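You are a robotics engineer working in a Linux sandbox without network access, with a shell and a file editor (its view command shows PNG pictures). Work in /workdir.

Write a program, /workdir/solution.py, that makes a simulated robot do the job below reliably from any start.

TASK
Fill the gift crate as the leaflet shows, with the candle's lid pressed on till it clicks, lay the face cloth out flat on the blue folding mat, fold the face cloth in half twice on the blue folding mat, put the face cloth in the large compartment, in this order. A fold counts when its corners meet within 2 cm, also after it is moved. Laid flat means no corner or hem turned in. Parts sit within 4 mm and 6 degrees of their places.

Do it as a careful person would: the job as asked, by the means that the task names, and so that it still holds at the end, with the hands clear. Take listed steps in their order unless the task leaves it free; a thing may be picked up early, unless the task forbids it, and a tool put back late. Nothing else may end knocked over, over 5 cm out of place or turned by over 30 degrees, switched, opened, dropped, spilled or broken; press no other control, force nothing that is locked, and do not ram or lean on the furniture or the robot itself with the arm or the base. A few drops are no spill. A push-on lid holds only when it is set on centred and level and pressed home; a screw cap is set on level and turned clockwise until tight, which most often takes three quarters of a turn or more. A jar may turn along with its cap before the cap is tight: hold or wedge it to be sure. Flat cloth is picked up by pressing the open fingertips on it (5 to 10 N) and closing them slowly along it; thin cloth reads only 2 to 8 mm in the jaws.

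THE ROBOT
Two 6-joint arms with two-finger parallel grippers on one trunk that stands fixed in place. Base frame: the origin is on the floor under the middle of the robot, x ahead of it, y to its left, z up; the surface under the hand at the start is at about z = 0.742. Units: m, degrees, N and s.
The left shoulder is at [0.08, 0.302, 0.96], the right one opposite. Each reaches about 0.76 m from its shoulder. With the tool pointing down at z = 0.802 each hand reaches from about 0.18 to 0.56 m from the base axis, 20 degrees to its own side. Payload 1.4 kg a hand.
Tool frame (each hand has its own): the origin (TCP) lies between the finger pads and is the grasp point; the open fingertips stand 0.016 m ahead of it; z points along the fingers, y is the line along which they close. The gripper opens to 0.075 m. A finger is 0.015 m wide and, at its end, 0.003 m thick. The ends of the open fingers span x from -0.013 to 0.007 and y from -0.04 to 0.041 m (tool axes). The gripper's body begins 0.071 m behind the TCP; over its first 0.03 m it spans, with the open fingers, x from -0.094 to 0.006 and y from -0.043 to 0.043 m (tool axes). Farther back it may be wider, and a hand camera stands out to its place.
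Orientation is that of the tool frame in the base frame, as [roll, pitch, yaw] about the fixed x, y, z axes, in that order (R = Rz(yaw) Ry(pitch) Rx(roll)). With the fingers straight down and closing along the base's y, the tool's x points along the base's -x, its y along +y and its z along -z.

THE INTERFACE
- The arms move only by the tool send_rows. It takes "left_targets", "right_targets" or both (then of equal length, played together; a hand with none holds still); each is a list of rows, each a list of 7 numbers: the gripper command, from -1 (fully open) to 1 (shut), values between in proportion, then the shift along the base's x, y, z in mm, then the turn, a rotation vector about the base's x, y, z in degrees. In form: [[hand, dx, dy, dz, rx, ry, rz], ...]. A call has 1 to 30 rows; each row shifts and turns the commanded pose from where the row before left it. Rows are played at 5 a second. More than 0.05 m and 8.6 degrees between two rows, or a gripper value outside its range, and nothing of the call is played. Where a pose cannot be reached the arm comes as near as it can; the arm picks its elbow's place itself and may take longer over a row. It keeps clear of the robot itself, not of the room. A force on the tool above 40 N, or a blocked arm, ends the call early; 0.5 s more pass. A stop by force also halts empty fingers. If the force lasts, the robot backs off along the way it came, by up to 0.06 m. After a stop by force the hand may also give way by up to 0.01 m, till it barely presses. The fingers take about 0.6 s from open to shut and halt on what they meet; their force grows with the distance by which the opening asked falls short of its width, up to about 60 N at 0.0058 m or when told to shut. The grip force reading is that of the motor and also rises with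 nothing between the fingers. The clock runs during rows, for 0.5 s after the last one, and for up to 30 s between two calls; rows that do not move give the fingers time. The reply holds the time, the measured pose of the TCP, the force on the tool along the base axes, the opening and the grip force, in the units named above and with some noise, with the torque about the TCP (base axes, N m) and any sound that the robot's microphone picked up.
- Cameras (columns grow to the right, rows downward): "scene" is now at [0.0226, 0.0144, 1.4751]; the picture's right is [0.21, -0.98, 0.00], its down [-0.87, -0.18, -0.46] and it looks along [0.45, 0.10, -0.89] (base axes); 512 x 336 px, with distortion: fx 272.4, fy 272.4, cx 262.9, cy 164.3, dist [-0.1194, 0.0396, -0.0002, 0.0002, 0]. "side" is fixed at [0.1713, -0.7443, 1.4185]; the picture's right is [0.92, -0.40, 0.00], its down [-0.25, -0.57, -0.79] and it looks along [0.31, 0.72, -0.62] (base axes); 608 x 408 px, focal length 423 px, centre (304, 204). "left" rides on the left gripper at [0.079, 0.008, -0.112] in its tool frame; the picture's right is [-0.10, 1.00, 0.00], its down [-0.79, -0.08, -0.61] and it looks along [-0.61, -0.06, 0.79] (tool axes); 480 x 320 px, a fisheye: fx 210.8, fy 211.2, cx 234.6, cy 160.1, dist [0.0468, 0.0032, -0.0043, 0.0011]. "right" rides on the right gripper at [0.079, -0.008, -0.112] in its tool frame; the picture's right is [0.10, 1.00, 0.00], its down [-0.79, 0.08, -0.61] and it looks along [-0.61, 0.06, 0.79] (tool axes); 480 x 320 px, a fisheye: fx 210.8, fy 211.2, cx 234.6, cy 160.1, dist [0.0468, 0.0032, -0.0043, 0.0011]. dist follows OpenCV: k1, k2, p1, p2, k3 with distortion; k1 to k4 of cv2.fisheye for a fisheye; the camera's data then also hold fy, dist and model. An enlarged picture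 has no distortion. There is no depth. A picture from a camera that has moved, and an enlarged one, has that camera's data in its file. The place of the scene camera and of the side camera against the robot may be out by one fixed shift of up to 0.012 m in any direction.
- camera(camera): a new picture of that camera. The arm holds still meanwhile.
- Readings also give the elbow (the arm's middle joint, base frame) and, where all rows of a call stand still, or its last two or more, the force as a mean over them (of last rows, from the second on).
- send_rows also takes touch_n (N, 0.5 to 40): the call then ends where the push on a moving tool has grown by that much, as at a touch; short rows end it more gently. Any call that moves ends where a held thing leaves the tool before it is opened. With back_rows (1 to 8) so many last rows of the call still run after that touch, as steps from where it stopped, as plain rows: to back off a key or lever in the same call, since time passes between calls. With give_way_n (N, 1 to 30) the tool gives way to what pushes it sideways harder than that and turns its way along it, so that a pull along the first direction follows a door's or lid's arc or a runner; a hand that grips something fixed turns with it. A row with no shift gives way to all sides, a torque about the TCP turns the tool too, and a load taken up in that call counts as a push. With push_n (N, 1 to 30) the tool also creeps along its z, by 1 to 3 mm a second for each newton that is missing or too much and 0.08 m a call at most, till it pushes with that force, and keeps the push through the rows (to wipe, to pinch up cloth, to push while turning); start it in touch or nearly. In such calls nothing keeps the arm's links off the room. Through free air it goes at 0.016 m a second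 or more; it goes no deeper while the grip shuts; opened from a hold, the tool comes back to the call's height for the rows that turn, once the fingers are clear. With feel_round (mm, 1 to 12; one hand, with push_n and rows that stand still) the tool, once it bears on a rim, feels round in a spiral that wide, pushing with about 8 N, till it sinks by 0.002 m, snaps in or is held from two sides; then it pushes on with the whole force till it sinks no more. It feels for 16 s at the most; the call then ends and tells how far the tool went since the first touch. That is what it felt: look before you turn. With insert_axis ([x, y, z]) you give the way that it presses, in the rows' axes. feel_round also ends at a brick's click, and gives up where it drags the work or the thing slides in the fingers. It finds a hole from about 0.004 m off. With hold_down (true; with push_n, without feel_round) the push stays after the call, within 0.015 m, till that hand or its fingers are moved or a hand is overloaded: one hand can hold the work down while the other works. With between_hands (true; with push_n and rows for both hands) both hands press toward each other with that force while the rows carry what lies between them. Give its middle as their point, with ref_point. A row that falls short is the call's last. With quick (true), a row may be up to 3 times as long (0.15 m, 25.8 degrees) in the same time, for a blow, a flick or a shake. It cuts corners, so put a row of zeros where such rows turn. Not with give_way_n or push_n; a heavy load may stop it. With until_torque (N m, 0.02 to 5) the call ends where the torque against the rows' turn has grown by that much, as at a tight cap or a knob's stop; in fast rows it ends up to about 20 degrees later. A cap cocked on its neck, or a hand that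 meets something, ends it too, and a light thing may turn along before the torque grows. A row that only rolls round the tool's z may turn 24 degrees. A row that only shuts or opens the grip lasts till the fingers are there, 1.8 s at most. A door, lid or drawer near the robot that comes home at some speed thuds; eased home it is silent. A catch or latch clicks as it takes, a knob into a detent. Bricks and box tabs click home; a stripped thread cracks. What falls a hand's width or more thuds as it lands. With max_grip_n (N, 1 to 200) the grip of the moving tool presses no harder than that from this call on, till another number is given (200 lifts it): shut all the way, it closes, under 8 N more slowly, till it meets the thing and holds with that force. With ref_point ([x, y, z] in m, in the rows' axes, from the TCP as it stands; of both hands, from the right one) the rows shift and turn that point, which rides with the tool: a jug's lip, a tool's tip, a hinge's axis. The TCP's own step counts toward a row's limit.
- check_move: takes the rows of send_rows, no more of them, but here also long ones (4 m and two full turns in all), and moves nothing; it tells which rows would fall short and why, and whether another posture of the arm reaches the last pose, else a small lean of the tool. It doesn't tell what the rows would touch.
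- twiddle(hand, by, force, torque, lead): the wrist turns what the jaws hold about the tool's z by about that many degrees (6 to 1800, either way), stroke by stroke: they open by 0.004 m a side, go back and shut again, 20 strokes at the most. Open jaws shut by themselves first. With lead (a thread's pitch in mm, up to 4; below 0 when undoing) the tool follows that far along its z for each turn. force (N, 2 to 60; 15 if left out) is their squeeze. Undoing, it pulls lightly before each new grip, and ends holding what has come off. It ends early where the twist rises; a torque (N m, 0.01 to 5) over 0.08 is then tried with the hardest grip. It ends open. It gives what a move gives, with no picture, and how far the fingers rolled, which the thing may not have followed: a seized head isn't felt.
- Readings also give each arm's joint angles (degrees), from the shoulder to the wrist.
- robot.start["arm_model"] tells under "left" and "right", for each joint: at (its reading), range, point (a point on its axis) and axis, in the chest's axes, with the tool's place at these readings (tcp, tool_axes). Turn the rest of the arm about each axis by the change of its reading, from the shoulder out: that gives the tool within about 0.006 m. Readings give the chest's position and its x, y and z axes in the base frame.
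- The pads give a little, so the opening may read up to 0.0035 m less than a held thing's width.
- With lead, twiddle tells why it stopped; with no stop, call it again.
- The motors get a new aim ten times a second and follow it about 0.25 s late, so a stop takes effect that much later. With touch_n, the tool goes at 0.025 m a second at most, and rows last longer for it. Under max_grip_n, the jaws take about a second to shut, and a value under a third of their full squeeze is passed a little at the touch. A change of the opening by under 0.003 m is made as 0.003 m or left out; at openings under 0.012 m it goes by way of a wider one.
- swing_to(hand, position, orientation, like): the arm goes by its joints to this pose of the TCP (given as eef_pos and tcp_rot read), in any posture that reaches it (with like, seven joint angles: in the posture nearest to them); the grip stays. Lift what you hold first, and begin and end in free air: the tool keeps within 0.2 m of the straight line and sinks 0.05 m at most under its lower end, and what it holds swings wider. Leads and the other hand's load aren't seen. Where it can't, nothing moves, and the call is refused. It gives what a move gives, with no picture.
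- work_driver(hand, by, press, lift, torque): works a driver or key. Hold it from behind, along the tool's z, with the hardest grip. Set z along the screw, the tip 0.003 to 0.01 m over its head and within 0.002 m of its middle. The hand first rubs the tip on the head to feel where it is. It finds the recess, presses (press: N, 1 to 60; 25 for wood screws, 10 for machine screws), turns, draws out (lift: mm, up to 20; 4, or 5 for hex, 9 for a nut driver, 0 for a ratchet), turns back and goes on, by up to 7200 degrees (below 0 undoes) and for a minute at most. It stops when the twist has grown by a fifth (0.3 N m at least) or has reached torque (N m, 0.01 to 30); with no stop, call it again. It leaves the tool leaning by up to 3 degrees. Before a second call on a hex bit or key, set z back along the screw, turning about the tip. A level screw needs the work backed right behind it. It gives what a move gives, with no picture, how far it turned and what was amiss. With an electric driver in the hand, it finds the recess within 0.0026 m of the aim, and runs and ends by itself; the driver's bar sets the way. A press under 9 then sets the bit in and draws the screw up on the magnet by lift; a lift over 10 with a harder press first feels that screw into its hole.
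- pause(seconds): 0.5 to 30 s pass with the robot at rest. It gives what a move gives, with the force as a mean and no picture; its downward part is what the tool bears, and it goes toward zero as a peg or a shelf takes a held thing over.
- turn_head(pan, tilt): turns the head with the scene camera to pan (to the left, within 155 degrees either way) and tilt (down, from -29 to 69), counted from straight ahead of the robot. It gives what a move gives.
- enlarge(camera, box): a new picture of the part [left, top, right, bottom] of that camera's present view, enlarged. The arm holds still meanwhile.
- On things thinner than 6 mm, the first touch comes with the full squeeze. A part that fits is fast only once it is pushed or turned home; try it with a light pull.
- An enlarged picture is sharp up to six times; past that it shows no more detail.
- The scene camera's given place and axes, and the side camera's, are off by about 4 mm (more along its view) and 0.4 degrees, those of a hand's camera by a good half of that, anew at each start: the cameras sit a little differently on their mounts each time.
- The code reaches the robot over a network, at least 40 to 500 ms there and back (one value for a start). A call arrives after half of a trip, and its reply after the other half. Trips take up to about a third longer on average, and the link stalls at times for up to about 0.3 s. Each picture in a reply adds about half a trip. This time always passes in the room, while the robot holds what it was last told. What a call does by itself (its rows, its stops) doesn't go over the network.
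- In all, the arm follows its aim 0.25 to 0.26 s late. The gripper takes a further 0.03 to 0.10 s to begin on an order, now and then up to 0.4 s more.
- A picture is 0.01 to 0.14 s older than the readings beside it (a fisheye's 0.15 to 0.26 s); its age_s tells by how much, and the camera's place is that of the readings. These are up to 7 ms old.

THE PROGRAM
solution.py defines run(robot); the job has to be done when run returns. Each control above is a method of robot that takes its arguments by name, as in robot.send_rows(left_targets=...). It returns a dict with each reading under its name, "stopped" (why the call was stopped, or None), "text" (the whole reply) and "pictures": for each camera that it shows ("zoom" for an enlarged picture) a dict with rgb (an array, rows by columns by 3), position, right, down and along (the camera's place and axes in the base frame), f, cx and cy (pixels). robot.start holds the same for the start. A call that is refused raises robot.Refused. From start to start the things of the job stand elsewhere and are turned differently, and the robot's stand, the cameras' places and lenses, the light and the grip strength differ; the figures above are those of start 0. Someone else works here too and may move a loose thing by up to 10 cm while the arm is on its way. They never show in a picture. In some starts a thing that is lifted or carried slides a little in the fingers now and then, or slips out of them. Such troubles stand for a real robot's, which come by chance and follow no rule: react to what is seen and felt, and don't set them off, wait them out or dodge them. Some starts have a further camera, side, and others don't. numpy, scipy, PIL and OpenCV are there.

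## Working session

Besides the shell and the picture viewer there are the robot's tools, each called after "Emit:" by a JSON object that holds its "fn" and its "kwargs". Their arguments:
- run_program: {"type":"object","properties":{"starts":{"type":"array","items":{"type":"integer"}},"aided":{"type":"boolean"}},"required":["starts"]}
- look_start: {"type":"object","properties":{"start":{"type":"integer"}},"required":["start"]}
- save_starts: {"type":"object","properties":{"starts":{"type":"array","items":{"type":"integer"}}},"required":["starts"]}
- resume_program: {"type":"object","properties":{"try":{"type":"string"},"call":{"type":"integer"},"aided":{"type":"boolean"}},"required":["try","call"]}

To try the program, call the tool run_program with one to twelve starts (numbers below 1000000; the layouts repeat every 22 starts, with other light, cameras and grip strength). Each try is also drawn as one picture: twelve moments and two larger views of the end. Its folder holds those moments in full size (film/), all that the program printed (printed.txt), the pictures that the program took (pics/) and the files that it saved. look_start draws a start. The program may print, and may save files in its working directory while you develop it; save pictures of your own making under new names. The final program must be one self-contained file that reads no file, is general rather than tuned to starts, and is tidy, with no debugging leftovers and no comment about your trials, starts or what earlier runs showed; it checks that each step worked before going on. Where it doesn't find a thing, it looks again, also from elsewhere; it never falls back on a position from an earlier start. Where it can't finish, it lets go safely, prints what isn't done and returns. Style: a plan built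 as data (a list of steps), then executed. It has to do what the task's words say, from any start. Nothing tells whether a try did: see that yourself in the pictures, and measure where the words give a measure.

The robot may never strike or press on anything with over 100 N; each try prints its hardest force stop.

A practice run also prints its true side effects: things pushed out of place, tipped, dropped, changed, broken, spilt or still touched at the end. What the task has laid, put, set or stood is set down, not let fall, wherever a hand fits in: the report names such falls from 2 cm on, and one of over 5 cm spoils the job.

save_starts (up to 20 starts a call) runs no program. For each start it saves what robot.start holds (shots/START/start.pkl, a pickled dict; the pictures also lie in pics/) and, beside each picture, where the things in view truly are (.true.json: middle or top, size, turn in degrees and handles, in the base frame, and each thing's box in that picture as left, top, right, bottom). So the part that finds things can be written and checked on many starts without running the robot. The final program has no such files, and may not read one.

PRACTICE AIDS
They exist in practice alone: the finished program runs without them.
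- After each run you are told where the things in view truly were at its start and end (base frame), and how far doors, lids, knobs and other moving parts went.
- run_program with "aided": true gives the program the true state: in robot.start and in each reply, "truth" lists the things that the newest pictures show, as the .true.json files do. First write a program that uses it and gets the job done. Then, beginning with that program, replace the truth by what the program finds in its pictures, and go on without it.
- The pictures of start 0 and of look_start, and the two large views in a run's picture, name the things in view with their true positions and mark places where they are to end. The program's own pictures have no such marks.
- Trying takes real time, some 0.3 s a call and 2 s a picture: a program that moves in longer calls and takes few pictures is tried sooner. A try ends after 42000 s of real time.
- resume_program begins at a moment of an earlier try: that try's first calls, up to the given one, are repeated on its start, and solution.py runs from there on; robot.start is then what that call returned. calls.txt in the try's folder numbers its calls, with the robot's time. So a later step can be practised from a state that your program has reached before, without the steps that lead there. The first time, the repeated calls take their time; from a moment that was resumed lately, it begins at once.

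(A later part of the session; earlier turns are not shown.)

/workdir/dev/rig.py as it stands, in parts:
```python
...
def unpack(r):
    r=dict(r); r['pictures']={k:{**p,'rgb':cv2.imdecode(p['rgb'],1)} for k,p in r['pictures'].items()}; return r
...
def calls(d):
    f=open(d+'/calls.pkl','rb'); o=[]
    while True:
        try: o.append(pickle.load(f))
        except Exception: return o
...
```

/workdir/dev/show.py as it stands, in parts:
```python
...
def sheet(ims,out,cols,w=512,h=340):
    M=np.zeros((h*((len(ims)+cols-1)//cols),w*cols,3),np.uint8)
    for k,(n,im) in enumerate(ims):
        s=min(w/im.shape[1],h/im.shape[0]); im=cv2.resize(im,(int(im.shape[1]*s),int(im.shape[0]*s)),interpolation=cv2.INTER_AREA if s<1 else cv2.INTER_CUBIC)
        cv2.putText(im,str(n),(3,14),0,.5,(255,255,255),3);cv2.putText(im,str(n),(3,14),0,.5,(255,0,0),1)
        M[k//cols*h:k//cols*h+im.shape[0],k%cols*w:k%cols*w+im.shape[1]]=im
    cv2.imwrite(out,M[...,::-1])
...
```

Emit:
{"fn": "run_program", "kwargs": {"starts": [462,463,464,465,467,469,470,471,472,474,477,479], "aided": true}}

```text
start 462: the program ran to its end; ended at 46 s after 35 calls; force stops 0; side effects: none; picture: runs/036_start462/film.png
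truly, at the start (base frame, m): crate divider middle [0.47, -0.42, 0.771], turned -6.0 degrees; cork insert middle [0.565, -0.241, 0.753], turned -93.0 degrees; shower gel bottle middle [0.505, 0.464, 0.781], turned 76.0 degrees; lotion bottle middle [0.594, 0.139, 0.781], turned 96.0 degrees; lip balm stick middle [0.532, 0.416, 0.774], turned -127.0 degrees; bath salts jar middle [0.447, 0.369, 0.771], turned -123.0 degrees; travel candle middle [0.525, 0.34, 0.762], turned -117.0 degrees; candle lid middle [0.573, 0.076, 0.746], turned -23.0 degrees; face cloth middle [0.268, 0.43, 0.761], its own corners [[0.309, 0.496, 0.746], [0.219, 0.451, 0.743], [0.213, 0.299, 0.743], [0.375, 0.462, 0.745]], 34% lying open; blue folding mat top [0.38, 0.065, 0.742], turned -90.0 degrees; large compartment top [0.345, -0.23, 0.745], turned -90.0 degrees; gift crate middle [0.38, -0.23, 0.763], turned -90.0 degrees
truly, at the end (base frame, m): crate divider middle [0.467, -0.286, 0.812], turned 51.0 degrees; cork insert middle [0.565, -0.241, 0.753], turned -93.0 degrees; shower gel bottle middle [0.505, 0.464, 0.781], turned 76.0 degrees; lotion bottle middle [0.594, 0.139, 0.781], turned 96.0 degrees; lip balm stick middle [0.532, 0.416, 0.774], turned -127.0 degrees; bath salts jar middle [0.447, 0.369, 0.771], turned -123.0 degrees; travel candle middle [0.525, 0.34, 0.762], turned -117.0 degrees; candle lid middle [0.573, 0.076, 0.746], turned -23.0 degrees; face cloth middle [0.268, 0.43, 0.761], its own corners [[0.309, 0.496, 0.746], [0.219, 0.451, 0.743], [0.213, 0.299, 0.743], [0.375, 0.462, 0.745]], 34% lying open; blue folding mat top [0.38, 0.065, 0.742], turned -90.0 degrees; large compartment top [0.345, -0.23, 0.745], turned -90.0 degrees; divider holder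 middle [0.47, -0.42, 0.748], turned -5.0 degrees; gift crate middle [0.38, -0.23, 0.763], turned -90.0 degrees
EXC l'%rec.n,'wb')); b.rig.robot=r; rec.log('CHECKPOINT',rec.n)
    ~~~~~~~~~~~^^^^^^^^^^^^^^^^^^^^^^^^^^^^^^^^^^^^^^^^^^^^^^^^^^^^^^^^^^^
AttributeError: Can't get local object 'start.<locals>.<lambda>'

start 463: the program ran to its end; ended at 46 s after 35 calls; force stops 0; side effects: none; picture: runs/036_start463/film.png
truly, at the start (base frame, m): crate divider middle [0.518, -0.563, 0.771], turned -19.0 degrees; cork insert middle [0.735, -0.475, 0.753], turned -21.0 degrees; shower gel bottle middle [0.674, 0.194, 0.781], turned 164.0 degrees; lotion bottle middle [0.609, 0.199, 0.781], turned 159.0 degrees; lip balm stick middle [0.59, 0.278, 0.774], turned 96.0 degrees; bath salts jar middle [0.764, 0.165, 0.771], turned 20.0 degrees; travel candle middle [0.686, -0.052, 0.762], turned -70.0 degrees; candle lid middle [0.553, 0.367, 0.746], turned -74.0 degrees; face cloth middle [0.386, 0.28, 0.762], its own corners [[0.428, 0.344, 0.748], [0.336, 0.302, 0.743], [0.338, 0.146, 0.743], [0.487, 0.314, 0.745]], 33% lying open; blue folding mat top [0.48, -0.085, 0.742], turned -90.0 degrees; large compartment top [0.445, -0.38, 0.745], turned -90.0 degrees; gift crate middle [0.48, -0.38, 0.763], turned -90.0 degrees
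truly, at the end (base frame, m): crate divider middle [0.559, -0.398, 0.772], turned -79.0 degrees; cork insert middle [0.735, -0.475, 0.753], turned -21.0 degrees; shower gel bottle middle [0.674, 0.194, 0.781], turned 164.0 degrees; lotion bottle middle [0.609, 0.199, 0.781], turned 159.0 degrees; lip balm stick middle [0.59, 0.278, 0.774], turned 96.0 degrees; bath salts jar middle [0.764, 0.165, 0.771], turned 20.0 degrees; travel candle middle [0.686, -0.052, 0.762], turned -70.0 degrees; candle lid middle [0.553, 0.367, 0.746], turned -74.0 degrees; face cloth middle [0.386, 0.28, 0.762], its own corners [[0.428, 0.344, 0.748], [0.336, 0.302, 0.743], [0.338, 0.146, 0.743], [0.487, 0.314, 0.745]], 33% lying open; blue folding mat top [0.48, -0.085, 0.742], turned -90.0 degrees; large compartment top [0.445, -0.38, 0.745], turned -90.0 degrees; gift crate middle [0.48, -0.38, 0.763], turned -90.0 degrees; divider holder middle [0.518, -0.563, 0.748], turned -20.0 degrees
EXC l'%rec.n,'wb')); b.rig.robot=r; rec.log('CHECKPOINT',rec.n)
    ~~~~~~~~~~~^^^^^^^^^^^^^^^^^^^^^^^^^^^^^^^^^^^^^^^^^^^^^^^^^^^^^^^^^^^
AttributeError: Can't get local object 'start.<locals>.<lambda>'

start 464: the program ran to its end; ended at 58 s after 35 calls; force stops 0; side effects: none; picture: runs/036_start464/film.png
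truly, at the start (base frame, m): crate divider middle [0.449, -0.425, 0.771], turned 16.0 degrees; cork insert middle [0.763, -0.239, 0.753], turned -32.0 degrees; shower gel bottle middle [0.683, 0.18, 0.781], turned -94.0 degrees; lotion bottle middle [0.539, 0.352, 0.781], turned -173.0 degrees; lip balm stick middle [0.556, 0.415, 0.774], turned 67.0 degrees; bath salts jar middle [0.701, 0.359, 0.771], turned -90.0 degrees; travel candle middle [0.635, 0.474, 0.762], turned -21.0 degrees; candle lid middle [0.501, 0.478, 0.746], turned -23.0 degrees; face cloth middle [0.382, 0.375, 0.761], its own corners [[0.411, 0.445, 0.748], [0.327, 0.389, 0.743], [0.354, 0.234, 0.745], [0.475, 0.428, 0.744]], 33% lying open; blue folding mat top [0.48, 0.065, 0.742], turned -90.0 degrees; large compartment top [0.445, -0.23, 0.745], turned -90.0 degrees; gift crate middle [0.48, -0.23, 0.763], turned -90.0 degrees; divider holder middle [0.449, -0.425, 0.748], turned 16.0 degrees
truly, at the end (base frame, m): crate divider middle [0.462, -0.422, 0.771], turned 17.0 degrees; cork insert middle [0.763, -0.239, 0.753], turned -32.0 degrees; shower gel bottle middle [0.683, 0.18, 0.781], turned -94.0 degrees; lotion bottle middle [0.539, 0.352, 0.781], turned -173.0 degrees; lip balm stick middle [0.556, 0.415, 0.774], turned 67.0 degrees; bath salts jar middle [0.701, 0.359, 0.771], turned -90.0 degrees; travel candle middle [0.635, 0.474, 0.762], turned -21.0 degrees; candle lid middle [0.501, 0.478, 0.746], turned -23.0 degrees; face cloth middle [0.382, 0.375, 0.761], its own corners [[0.411, 0.445, 0.748], [0.327, 0.389, 0.743], [0.354, 0.234, 0.745], [0.475, 0.428, 0.744]], 33% lying open; blue folding mat top [0.48, 0.065, 0.742], turned -90.0 degrees; large compartment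 top [0.445, -0.23, 0.745], turned -90.0 degrees; divider holder middle [0.449, -0.426, 0.748], turned 17.0 degrees; gift crate middle [0.48, -0.23, 0.763], turned -90.0 degrees
EXC l'%rec.n,'wb')); b.rig.robot=r; rec.log('CHECKPOINT',rec.n)
    ~~~~~~~~~~~^^^^^^^^^^^^^^^^^^^^^^^^^^^^^^^^^^^^^^^^^^^^^^^^^^^^^^^^^^^
AttributeError: Can't get local object 'start.<locals>.<lambda>'

start 465: the program ran to its end; ended at 60 s after 35 calls; force stops 0; side effects: none; picture: runs/036_start465/film.png
truly, at the start (base frame, m): crate divider middle [0.36, -0.335, 0.771], turned 7.0 degrees; cork insert middle [0.632, -0.236, 0.753], turned -86.0 degrees; shower gel bottle middle [0.53, 0.546, 0.781], turned -115.0 degrees; lotion bottle middle [0.652, 0.186, 0.781], turned -167.0 degrees; lip balm stick middle [0.662, 0.047, 0.774], turned 157.0 degrees; bath salts jar middle [0.465, 0.551, 0.771], turned 179.0 degrees; travel candle middle [0.49, 0.371, 0.762], turned -37.0 degrees; candle lid middle [0.644, 0.48, 0.746], turned -135.0 degrees; face cloth middle [0.331, 0.354, 0.763], its own corners [[0.355, 0.427, 0.743], [0.283, 0.362, 0.743], [0.308, 0.214, 0.745], [0.428, 0.409, 0.745]], 33% lying open; blue folding mat top [0.43, 0.115, 0.742], turned -90.0 degrees; large compartment top [0.395, -0.18, 0.745], turned -90.0 degrees; divider holder middle [0.36, -0.335, 0.748], turned 7.0 degrees; gift crate middle [0.43, -0.18, 0.763], turned -90.0 degrees
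truly, at the end (base frame, m): crate divider middle [0.408, -0.313, 0.783], turned 15.0 degrees; cork insert middle [0.632, -0.236, 0.753], turned -86.0 degrees; shower gel bottle middle [0.53, 0.546, 0.781], turned -115.0 degrees; lotion bottle middle [0.652, 0.186, 0.781], turned -167.0 degrees; lip balm stick middle [0.662, 0.047, 0.774], turned 157.0 degrees; bath salts jar middle [0.465, 0.551, 0.771], turned 179.0 degrees; travel candle middle [0.49, 0.371, 0.762], turned -37.0 degrees; candle lid middle [0.644, 0.48, 0.746], turned -135.0 degrees; face cloth middle [0.331, 0.354, 0.763], its own corners [[0.355, 0.427, 0.743], [0.283, 0.362, 0.743], [0.308, 0.214, 0.745], [0.428, 0.409, 0.745]], 33% lying open; blue folding mat top [0.43, 0.115, 0.742], turned -90.0 degrees; large compartment top [0.395, -0.18, 0.745], turned -90.0 degrees; divider holder middle [0.36, -0.336, 0.748], turned 7.0 degrees; gift crate middle [0.43, -0.18, 0.763], turned -90.0 degrees
EXC l'%rec.n,'wb')); b.rig.robot=r; rec.log('CHECKPOINT',rec.n)
    ~~~~~~~~~~~^^^^^^^^^^^^^^^^^^^^^^^^^^^^^^^^^^^^^^^^^^^^^^^^^^^^^^^^^^^
AttributeError: Can't get local object 'start.<locals>.<lambda>'

start 467: the program ran to its end; ended at 53 s after 35 calls; force stops 0; side effects: none; picture: runs/036_start467/film.png
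truly, at the start (base frame, m): crate divider middle [0.431, -0.557, 0.771], turned 18.0 degrees; cork insert middle [0.651, -0.485, 0.753], turned 31.0 degrees; shower gel bottle middle [0.52, 0.181, 0.781], turned -59.0 degrees; lotion bottle middle [0.526, 0.246, 0.781], turned 22.0 degrees; lip balm stick middle [0.532, 0.124, 0.774], turned 76.0 degrees; bath salts jar middle [0.586, 0.14, 0.771], turned -144.0 degrees; travel candle middle [0.46, 0.131, 0.762], turned -120.0 degrees; candle lid middle [0.451, 0.233, 0.746], turned -2.0 degrees; face cloth middle [0.263, 0.195, 0.761], its own corners [[0.291, 0.268, 0.747], [0.21, 0.211, 0.743], [0.222, 0.062, 0.745], [0.36, 0.241, 0.745]], 33% lying open; blue folding mat top [0.38, -0.085, 0.742], turned -90.0 degrees; large compartment top [0.345, -0.38, 0.745], turned -90.0 degrees; gift crate middle [0.38, -0.38, 0.763], turned -90.0 degrees
truly, at the end (base frame, m): crate divider middle [0.456, -0.496, 0.765], turned 0.0 degrees; cork insert middle [0.651, -0.485, 0.753], turned 31.0 degrees; shower gel bottle middle [0.52, 0.181, 0.781], turned -59.0 degrees; lotion bottle middle [0.526, 0.246, 0.781], turned 22.0 degrees; lip balm stick middle [0.532, 0.124, 0.774], turned 76.0 degrees; bath salts jar middle [0.586, 0.14, 0.771], turned -144.0 degrees; travel candle middle [0.46, 0.131, 0.762], turned -120.0 degrees; candle lid middle [0.451, 0.233, 0.746], turned -2.0 degrees; face cloth middle [0.263, 0.195, 0.761], its own corners [[0.291, 0.268, 0.747], [0.21, 0.211, 0.743], [0.222, 0.062, 0.745], [0.36, 0.241, 0.745]], 33% lying open; blue folding mat top [0.38, -0.085, 0.742], turned -90.0 degrees; large compartment top [0.345, -0.38, 0.745], turned -90.0 degrees; gift crate middle [0.38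, -0.38, 0.763], turned -90.0 degrees; divider holder middle [0.432, -0.559, 0.748], turned 18.0 degrees; purple ribbon spool middle [0.338, 0.845, 0.77], turned -90.0 degrees; spool holder middle [0.39, 0.845, 0.747], turned 0.0 degrees
EXC l'%rec.n,'wb')); b.rig.robot=r; rec.log('CHECKPOINT',rec.n)
    ~~~~~~~~~~~^^^^^^^^^^^^^^^^^^^^^^^^^^^^^^^^^^^^^^^^^^^^^^^^^^^^^^^^^^^
AttributeError: Can't get local object 'start.<locals>.<lambda>'

start 469: the program ran to its end; ended at 55 s after 35 calls; force stops 0; side effects: none; picture: runs/036_start469/film.png
truly, at the start (base frame, m): crate divider middle [0.467, -0.516, 0.771], turned 16.0 degrees; cork insert middle [0.721, -0.439, 0.753], turned -53.0 degrees; shower gel bottle middle [0.657, 0.296, 0.781], turned 41.0 degrees; lotion bottle middle [0.585, 0.409, 0.781], turned 53.0 degrees; lip balm stick middle [0.567, 0.256, 0.774], turned -76.0 degrees; bath salts jar middle [0.603, 0.209, 0.771], turned 86.0 degrees; travel candle middle [0.696, 0.026, 0.762], turned -3.0 degrees; candle lid middle [0.526, 0.198, 0.746], turned 0.0 degrees; face cloth middle [0.367, 0.273, 0.762], its own corners [[0.399, 0.346, 0.743], [0.318, 0.29, 0.743], [0.327, 0.138, 0.743], [0.47, 0.311, 0.744]], 33% lying open; blue folding mat top [0.48, -0.035, 0.742], turned -90.0 degrees; large compartment top [0.445, -0.33, 0.745], turned -90.0 degrees; gift crate middle [0.48, -0.33, 0.763], turned -90.0 degrees
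truly, at the end (base frame, m): crate divider middle [0.487, -0.52, 0.783], turned 16.0 degrees; cork insert middle [0.721, -0.439, 0.753], turned -53.0 degrees; shower gel bottle middle [0.657, 0.296, 0.781], turned 41.0 degrees; lotion bottle middle [0.585, 0.409, 0.781], turned 53.0 degrees; lip balm stick middle [0.567, 0.256, 0.774], turned -76.0 degrees; bath salts jar middle [0.603, 0.209, 0.771], turned 86.0 degrees; travel candle middle [0.696, 0.026, 0.762], turned -3.0 degrees; candle lid middle [0.526, 0.198, 0.746], turned 0.0 degrees; face cloth middle [0.367, 0.273, 0.762], its own corners [[0.399, 0.346, 0.743], [0.318, 0.29, 0.743], [0.327, 0.138, 0.743], [0.47, 0.311, 0.744]], 33% lying open; blue folding mat top [0.48, -0.035, 0.742], turned -90.0 degrees; large compartment top [0.445, -0.33, 0.745], turned -90.0 degrees; divider holder middle [0.468, -0.518, 0.748], turned 16.0 degrees; gift crate middle [0.48, -0.33, 0.763], turned -90.0 degrees
EXC l'%rec.n,'wb')); b.rig.robot=r; rec.log('CHECKPOINT',rec.n)
    ~~~~~~~~~~~^^^^^^^^^^^^^^^^^^^^^^^^^^^^^^^^^^^^^^^^^^^^^^^^^^^^^^^^^^^
AttributeError: Can't get local object 'start.<locals>.<lambda>'

start 470: the program ran to its end; ended at 50 s after 35 calls; force stops 0; side effects: none; picture: runs/036_start470/film.png
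truly, at the start (base frame, m): crate divider middle [0.357, -0.397, 0.771], turned -17.0 degrees; cork insert middle [0.623, -0.045, 0.754], turned -89.0 degrees; shower gel bottle middle [0.52, 0.392, 0.781], turned -69.0 degrees; lotion bottle middle [0.432, 0.498, 0.781], turned -128.0 degrees; lip balm stick middle [0.631, 0.284, 0.774], turned -153.0 degrees; bath salts jar middle [0.499, 0.302, 0.771], turned 121.0 degrees; travel candle middle [0.334, 0.51, 0.762], turned 164.0 degrees; candle lid middle [0.569, 0.304, 0.746], turned -107.0 degrees; face cloth middle [0.335, 0.345, 0.761], its own corners [[0.353, 0.419, 0.745], [0.28, 0.351, 0.743], [0.327, 0.204, 0.745], [0.426, 0.41, 0.744]], 34% lying open; blue folding mat top [0.43, 0.065, 0.742], turned -90.0 degrees; large compartment top [0.395, -0.23, 0.745], turned -90.0 degrees; gift crate middle [0.43, -0.23, 0.763], turned -90.0 degrees; divider holder middle [0.357, -0.397, 0.748], turned -17.0 degrees
truly, at the end (base frame, m): crate divider middle [0.485, -0.281, 0.777], turned 56.0 degrees; cork insert middle [0.623, -0.045, 0.754], turned -89.0 degrees; shower gel bottle middle [0.52, 0.392, 0.781], turned -69.0 degrees; lotion bottle middle [0.432, 0.498, 0.781], turned -128.0 degrees; lip balm stick middle [0.631, 0.284, 0.774], turned -153.0 degrees; bath salts jar middle [0.499, 0.302, 0.771], turned 121.0 degrees; travel candle middle [0.334, 0.51, 0.762], turned 164.0 degrees; candle lid middle [0.569, 0.304, 0.746], turned -107.0 degrees; face cloth middle [0.335, 0.345, 0.761], its own corners [[0.353, 0.419, 0.745], [0.28, 0.351, 0.743], [0.327, 0.204, 0.745], [0.426, 0.41, 0.744]], 34% lying open; blue folding mat top [0.43, 0.065, 0.742], turned -90.0 degrees; large compartment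 top [0.395, -0.23, 0.745], turned -90.0 degrees; divider holder middle [0.357, -0.397, 0.748], turned -17.0 degrees; gift crate middle [0.43, -0.23, 0.763], turned -90.0 degrees
EXC l'%rec.n,'wb')); b.rig.robot=r; rec.log('CHECKPOINT',rec.n)
    ~~~~~~~~~~~^^^^^^^^^^^^^^^^^^^^^^^^^^^^^^^^^^^^^^^^^^^^^^^^^^^^^^^^^^^
AttributeError: Can't get local object 'start.<locals>.<lambda>'

start 471: the program ran to its end; ended at 44 s after 35 calls; force stops 0; side effects: none; picture: runs/036_start471/film.png
truly, at the start (base frame, m): crate divider middle [0.441, -0.428, 0.771], turned 5.0 degrees; cork insert middle [0.747, -0.381, 0.753], turned -156.0 degrees; shower gel bottle middle [0.566, 0.204, 0.781], turned -168.0 degrees; lotion bottle middle [0.656, 0.24, 0.781], turned 2.0 degrees; lip balm stick middle [0.513, 0.265, 0.774], turned 69.0 degrees; bath salts jar middle [0.589, 0.319, 0.771], turned -40.0 degrees; travel candle middle [0.424, 0.47, 0.762], turned 136.0 degrees; candle lid middle [0.688, 0.123, 0.746], turned -75.0 degrees; face cloth middle [0.386, 0.272, 0.761], its own corners [[0.414, 0.344, 0.748], [0.332, 0.286, 0.743], [0.359, 0.132, 0.745], [0.481, 0.324, 0.745]], 34% lying open; blue folding mat top [0.48, 0.015, 0.742], turned -90.0 degrees; large compartment top [0.445, -0.28, 0.745], turned -90.0 degrees; gift crate middle [0.48, -0.28, 0.763], turned -90.0 degrees; divider holder middle [0.441, -0.428, 0.748], turned 5.0 degrees
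truly, at the end (base frame, m): crate divider middle [0.502, -0.485, 0.743], turned 32.0 degrees; cork insert middle [0.747, -0.381, 0.753], turned -156.0 degrees; shower gel bottle middle [0.566, 0.204, 0.781], turned -168.0 degrees; lotion bottle middle [0.656, 0.24, 0.781], turned 2.0 degrees; lip balm stick middle [0.513, 0.265, 0.774], turned 69.0 degrees; bath salts jar middle [0.589, 0.319, 0.771], turned -40.0 degrees; travel candle middle [0.424, 0.47, 0.762], turned 136.0 degrees; candle lid middle [0.688, 0.123, 0.746], turned -75.0 degrees; face cloth middle [0.386, 0.272, 0.761], its own corners [[0.414, 0.344, 0.748], [0.332, 0.286, 0.743], [0.359, 0.132, 0.745], [0.481, 0.324, 0.745]], 34% lying open; blue folding mat top [0.48, 0.015, 0.742], turned -90.0 degrees; large compartment top [0.445, -0.28, 0.745], turned -90.0 degrees; divider holder middle [0.441, -0.427, 0.748], turned 4.0 degrees; gift crate middle [0.48, -0.28, 0.763], turned -90.0 degrees
EXC l'%rec.n,'wb')); b.rig.robot=r; rec.log('CHECKPOINT',rec.n)
    ~~~~~~~~~~~^^^^^^^^^^^^^^^^^^^^^^^^^^^^^^^^^^^^^^^^^^^^^^^^^^^^^^^^^^^
AttributeError: Can't get local object 'start.<locals>.<lambda>'

start 472: the program ran to its end; ended at 49 s after 35 calls; force stops 0; side effects: none; picture: runs/036_start472/film.png
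truly, at the start (base frame, m): crate divider middle [0.47, -0.513, 0.771], turned -11.0 degrees; cork insert middle [0.757, -0.342, 0.753], turned -124.0 degrees; shower gel bottle middle [0.688, 0.084, 0.781], turned -81.0 degrees; lotion bottle middle [0.603, 0.291, 0.781], turned 101.0 degrees; lip balm stick middle [0.694, -0.013, 0.774], turned 128.0 degrees; bath salts jar middle [0.577, 0.389, 0.771], turned 108.0 degrees; travel candle middle [0.544, 0.177, 0.762], turned -53.0 degrees; candle lid middle [0.662, 0.281, 0.746], turned 7.0 degrees; face cloth middle [0.364, 0.276, 0.763], its own corners [[0.399, 0.346, 0.743], [0.321, 0.289, 0.743], [0.329, 0.142, 0.743], [0.469, 0.309, 0.745]], 32% lying open; blue folding mat top [0.48, -0.035, 0.742], turned -90.0 degrees; large compartment top [0.445, -0.33, 0.745], turned -90.0 degrees; gift crate middle [0.48, -0.33, 0.763], turned -90.0 degrees
truly, at the end (base frame, m): crate divider middle [0.483, -0.46, 0.743], turned -1.0 degrees; cork insert middle [0.757, -0.342, 0.753], turned -124.0 degrees; shower gel bottle middle [0.688, 0.084, 0.781], turned -81.0 degrees; lotion bottle middle [0.603, 0.291, 0.781], turned 101.0 degrees; lip balm stick middle [0.694, -0.013, 0.774], turned 128.0 degrees; bath salts jar middle [0.577, 0.389, 0.771], turned 108.0 degrees; travel candle middle [0.544, 0.177, 0.762], turned -53.0 degrees; candle lid middle [0.662, 0.281, 0.746], turned 7.0 degrees; face cloth middle [0.364, 0.276, 0.763], its own corners [[0.399, 0.346, 0.743], [0.321, 0.289, 0.743], [0.329, 0.142, 0.743], [0.469, 0.309, 0.745]], 32% lying open; blue folding mat top [0.48, -0.035, 0.742], turned -90.0 degrees; large compartment top [0.445, -0.33, 0.745], turned -90.0 degrees; divider holder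 middle [0.47, -0.518, 0.748], turned -7.0 degrees; gift crate middle [0.48, -0.33, 0.763], turned -90.0 degrees
EXC l'%rec.n,'wb')); b.rig.robot=r; rec.log('CHECKPOINT',rec.n)
    ~~~~~~~~~~~^^^^^^^^^^^^^^^^^^^^^^^^^^^^^^^^^^^^^^^^^^^^^^^^^^^^^^^^^^^
AttributeError: Can't get local object 'start.<locals>.<lambda>'

start 474: the program ran to its end; ended at 44 s after 35 calls; force stops 0; side effects: none; picture: runs/036_start474/film.png
truly, at the start (base frame, m): crate divider middle [0.447, -0.521, 0.771], turned -8.0 degrees; cork insert middle [0.686, -0.339, 0.753], turned 105.0 degrees; shower gel bottle middle [0.441, 0.378, 0.781], turned -121.0 degrees; lotion bottle middle [0.64, 0.155, 0.781], turned -164.0 degrees; lip balm stick middle [0.505, 0.224, 0.774], turned 20.0 degrees; bath salts jar middle [0.554, 0.254, 0.771], turned -170.0 degrees; travel candle middle [0.624, 0.378, 0.762], turned -57.0 degrees; candle lid middle [0.585, 0.179, 0.746], turned -90.0 degrees; face cloth middle [0.379, 0.256, 0.761], its own corners [[0.405, 0.329, 0.745], [0.327, 0.268, 0.743], [0.358, 0.115, 0.745], [0.478, 0.307, 0.745]], 33% lying open; blue folding mat top [0.43, -0.035, 0.742], turned -90.0 degrees; large compartment top [0.395, -0.33, 0.745], turned -90.0 degrees; gift crate middle [0.43, -0.33, 0.763], turned -90.0 degrees
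truly, at the end (base frame, m): crate divider middle [0.465, -0.478, 0.766], turned -21.0 degrees; cork insert middle [0.686, -0.339, 0.753], turned 105.0 degrees; shower gel bottle middle [0.441, 0.378, 0.781], turned -121.0 degrees; lotion bottle middle [0.64, 0.155, 0.781], turned -164.0 degrees; lip balm stick middle [0.505, 0.224, 0.774], turned 20.0 degrees; bath salts jar middle [0.554, 0.254, 0.771], turned -170.0 degrees; travel candle middle [0.624, 0.378, 0.762], turned -57.0 degrees; candle lid middle [0.585, 0.179, 0.746], turned -90.0 degrees; face cloth middle [0.379, 0.256, 0.761], its own corners [[0.405, 0.329, 0.745], [0.327, 0.268, 0.743], [0.358, 0.115, 0.745], [0.478, 0.307, 0.745]], 33% lying open; blue folding mat top [0.43, -0.035, 0.742], turned -90.0 degrees; large compartment top [0.395, -0.33, 0.745], turned -90.0 degrees; divider holder middle [0.447, -0.522, 0.748], turned -8.0 degrees; gift crate middle [0.43, -0.33, 0.763], turned -90.0 degrees; yellow ribbon spool middle [0.336, 0.895, 0.77], turned -90.0 degrees
EXC l'%rec.n,'wb')); b.rig.robot=r; rec.log('CHECKPOINT',rec.n)
    ~~~~~~~~~~~^^^^^^^^^^^^^^^^^^^^^^^^^^^^^^^^^^^^^^^^^^^^^^^^^^^^^^^^^^^
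AttributeError: Can't get local object 'start.<locals>.<lambda>'

start 477: the program ran to its end; ended at 47 s after 35 calls; force stops 0; side effects: none; picture: runs/036_start477/film.png
truly, at the start (base frame, m): crate divider middle [0.37, -0.395, 0.771], turned 25.0 degrees; cork insert middle [0.616, -0.265, 0.753], turned -85.0 degrees; shower gel bottle middle [0.654, 0.181, 0.781], turned 132.0 degrees; lotion bottle middle [0.712, 0.244, 0.781], turned 22.0 degrees; lip balm stick middle [0.694, 0.373, 0.774], turned -142.0 degrees; bath salts jar middle [0.471, 0.449, 0.771], turned -6.0 degrees; travel candle middle [0.496, 0.292, 0.762], turned 90.0 degrees; candle lid middle [0.591, 0.34, 0.746], turned -40.0 degrees; face cloth middle [0.313, 0.328, 0.762], its own corners [[0.33, 0.402, 0.743], [0.26, 0.329, 0.743], [0.316, 0.188, 0.745], [0.394, 0.396, 0.746]], 33% lying open; blue folding mat top [0.43, 0.065, 0.742], turned -90.0 degrees; large compartment top [0.395, -0.23, 0.745], turned -90.0 degrees; gift crate middle [0.43, -0.23, 0.763], turned -90.0 degrees; divider holder middle [0.37, -0.395, 0.748], turned 25.0 degrees
truly, at the end (base frame, m): crate divider middle [0.472, -0.286, 0.776], turned 45.0 degrees; cork insert middle [0.616, -0.265, 0.753], turned -85.0 degrees; shower gel bottle middle [0.654, 0.181, 0.781], turned 132.0 degrees; lotion bottle middle [0.712, 0.244, 0.781], turned 22.0 degrees; lip balm stick middle [0.694, 0.373, 0.774], turned -142.0 degrees; bath salts jar middle [0.471, 0.449, 0.771], turned -6.0 degrees; travel candle middle [0.496, 0.292, 0.762], turned 90.0 degrees; candle lid middle [0.591, 0.34, 0.746], turned -40.0 degrees; face cloth middle [0.313, 0.328, 0.762], its own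 corners [[0.33, 0.402, 0.743], [0.26, 0.329, 0.743], [0.316, 0.188, 0.745], [0.394, 0.396, 0.746]], 33% lying open; blue folding mat top [0.43, 0.065, 0.742], turned -90.0 degrees; large compartment top [0.395, -0.23, 0.745], turned -90.0 degrees; divider holder middle [0.372, -0.398, 0.748], turned 24.0 degrees; gift crate middle [0.43, -0.23, 0.763], turned -90.0 degrees
EXC l'%rec.n,'wb')); b.rig.robot=r; rec.log('CHECKPOINT',rec.n)
    ~~~~~~~~~~~^^^^^^^^^^^^^^^^^^^^^^^^^^^^^^^^^^^^^^^^^^^^^^^^^^^^^^^^^^^
AttributeError: Can't get local object 'start.<locals>.<lambda>'

start 479: the program ran to its end; ended at 48 s after 35 calls; force stops 0; side effects: none; picture: runs/036_start479/film.png
truly, at the start (base frame, m): crate divider middle [0.352, -0.366, 0.771], turned -34.0 degrees; cork insert middle [0.623, -0.171, 0.753], turned -92.0 degrees; shower gel bottle middle [0.673, 0.47, 0.781], turned 6.0 degrees; lotion bottle middle [0.625, 0.446, 0.781], turned 174.0 degrees; lip balm stick middle [0.634, 0.047, 0.774], turned -66.0 degrees; bath salts jar middle [0.495, 0.51, 0.771], turned -9.0 degrees; travel candle middle [0.492, 0.364, 0.762], turned -140.0 degrees; candle lid middle [0.612, 0.351, 0.746], turned 76.0 degrees; face cloth middle [0.325, 0.433, 0.762], its own corners [[0.366, 0.499, 0.748], [0.275, 0.455, 0.743], [0.275, 0.3, 0.743], [0.417, 0.466, 0.746]], 33% lying open; blue folding mat top [0.43, 0.115, 0.742], turned -90.0 degrees; large compartment top [0.395, -0.18, 0.745], turned -90.0 degrees; divider holder middle [0.352, -0.366, 0.748], turned -34.0 degrees; gift crate middle [0.43, -0.18, 0.763], turned -90.0 degrees
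truly, at the end (base frame, m): crate divider middle [0.458, -0.334, 0.752], turned -5.0 degrees; cork insert middle [0.623, -0.171, 0.753], turned -92.0 degrees; shower gel bottle middle [0.673, 0.47, 0.781], turned 6.0 degrees; lotion bottle middle [0.625, 0.446, 0.781], turned 174.0 degrees; lip balm stick middle [0.634, 0.047, 0.774], turned -66.0 degrees; bath salts jar middle [0.495, 0.51, 0.771], turned -9.0 degrees; travel candle middle [0.492, 0.364, 0.762], turned -140.0 degrees; candle lid middle [0.612, 0.351, 0.746], turned 76.0 degrees; face cloth middle [0.325, 0.433, 0.762], its own corners [[0.366, 0.499, 0.748], [0.275, 0.455, 0.743], [0.275, 0.3, 0.743], [0.417, 0.466, 0.746]], 33% lying open; blue folding mat top [0.43, 0.115, 0.742], turned -90.0 degrees; large compartment top [0.395, -0.18, 0.745], turned -90.0 degrees; divider holder middle [0.352, -0.366, 0.748], turned -33.0 degrees; gift crate middle [0.43, -0.18, 0.763], turned -90.0 degrees
EXC l'%rec.n,'wb')); b.rig.robot=r; rec.log('CHECKPOINT',rec.n)
    ~~~~~~~~~~~^^^^^^^^^^^^^^^^^^^^^^^^^^^^^^^^^^^^^^^^^^^^^^^^^^^^^^^^^^^
AttributeError: Can't get local object 'start.<locals>.<lambda>'
```

```bash
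cd /workdir; for d in runs/036_*; do echo "${d##*start} $(grep -E 'DROP|LIES' $d/log.txt | sed -E 's/^\[[0-9 s]+\] //' | tr '\n' ' ')"; done; cd dev; python3 - <<'EOF'
from show import *
ims=[]
for d in sorted(glob.glob('/workdir/runs/036_*')):
    C=calls(d); r=unpack(C[-1][2]); p=r['pictures']['scene']; t=[x for x in r['truth'] if x['name']=='crate divider'][0]
    v=np.array(t['centre'])-p['position']; u=(int(p['cx']+.93*p['f']*(v@p['right'])/(v@p['along'])),int(p['cy']+.93*p['f']*(v@p['down'])/(v@p['along'])))
    ims.append((d[-3:]+' tilt %s'%t['tilt'],p['rgb'][max(0,u[1]-50):u[1]+50,u[0]-65:u[0]+65]))
sheet(ims,'/workdir/view/a.png',4,325,250)
EOF
```

```text
462 DROP divider right row 11 of 20 at [ 0.443 -0.302  0.856] LIES divider rel crate [ 87. -56.  72.] yaw 51.0 tilt 0 [0.786, 0.838] 
463 DROP divider right row 11 of 18 at [ 0.535 -0.343  0.854] LIES divider rel crate [ 79. -18.  32.] yaw -79.0 tilt 93 [0.746, 0.797] 
464 DROP divider right row 3 of 18 at [ 0.451 -0.406  0.858] LIES divider rel crate [ -18. -192.   31.] yaw 17.0 tilt 0 [0.745, 0.797] 
465 DROP divider right row 5 of 19 at [ 0.396 -0.304  0.86 ] LIES divider rel crate [ -22. -133.   43.] yaw 15.0 tilt 13 [0.74, 0.825] 
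467 DROP divider right row 4 of 22 at [ 0.405 -0.485  0.856] LIES divider rel crate [  76. -116.   25.] yaw 0.0 tilt 27 [0.74, 0.789] 
469 DROP divider right row 2 of 22 at [ 0.461 -0.483  0.857] LIES divider rel crate [   7. -190.   43.] yaw 16.0 tilt 0 [0.757, 0.809] 
470 DROP divider right row 14 of 22 at [ 0.471 -0.29   0.858] LIES divider rel crate [ 55. -51.  37.] yaw 56.0 tilt 80 [0.746, 0.807] 
471 DROP divider right row 5 of 19 at [ 0.459 -0.402  0.855] LIES divider rel crate [  22. -205.    3.] yaw 32.0 tilt 90 [0.74, 0.746] 
472 DROP divider right row 5 of 18 at [ 0.486 -0.392  0.855] LIES divider rel crate [   3. -130.    3.] yaw -1.0 tilt 90 [0.74, 0.746] 
474 DROP divider right row 5 of 18 at [ 0.451 -0.401  0.852] LIES divider rel crate [  35. -148.   26.] yaw -21.0 tilt 0 [0.74, 0.792] 
477 DROP divider right row 8 of 16 at [ 0.481 -0.294  0.858] LIES divider rel crate [ 42. -56.  36.] yaw 45.0 tilt 78 [0.746, 0.806] 
479 DROP divider right row 11 of 24 at [ 0.44  -0.288  0.854] LIES divider rel crate [  28. -154.   12.] yaw -5.0 tilt 83 [0.74, 0.764] 
```

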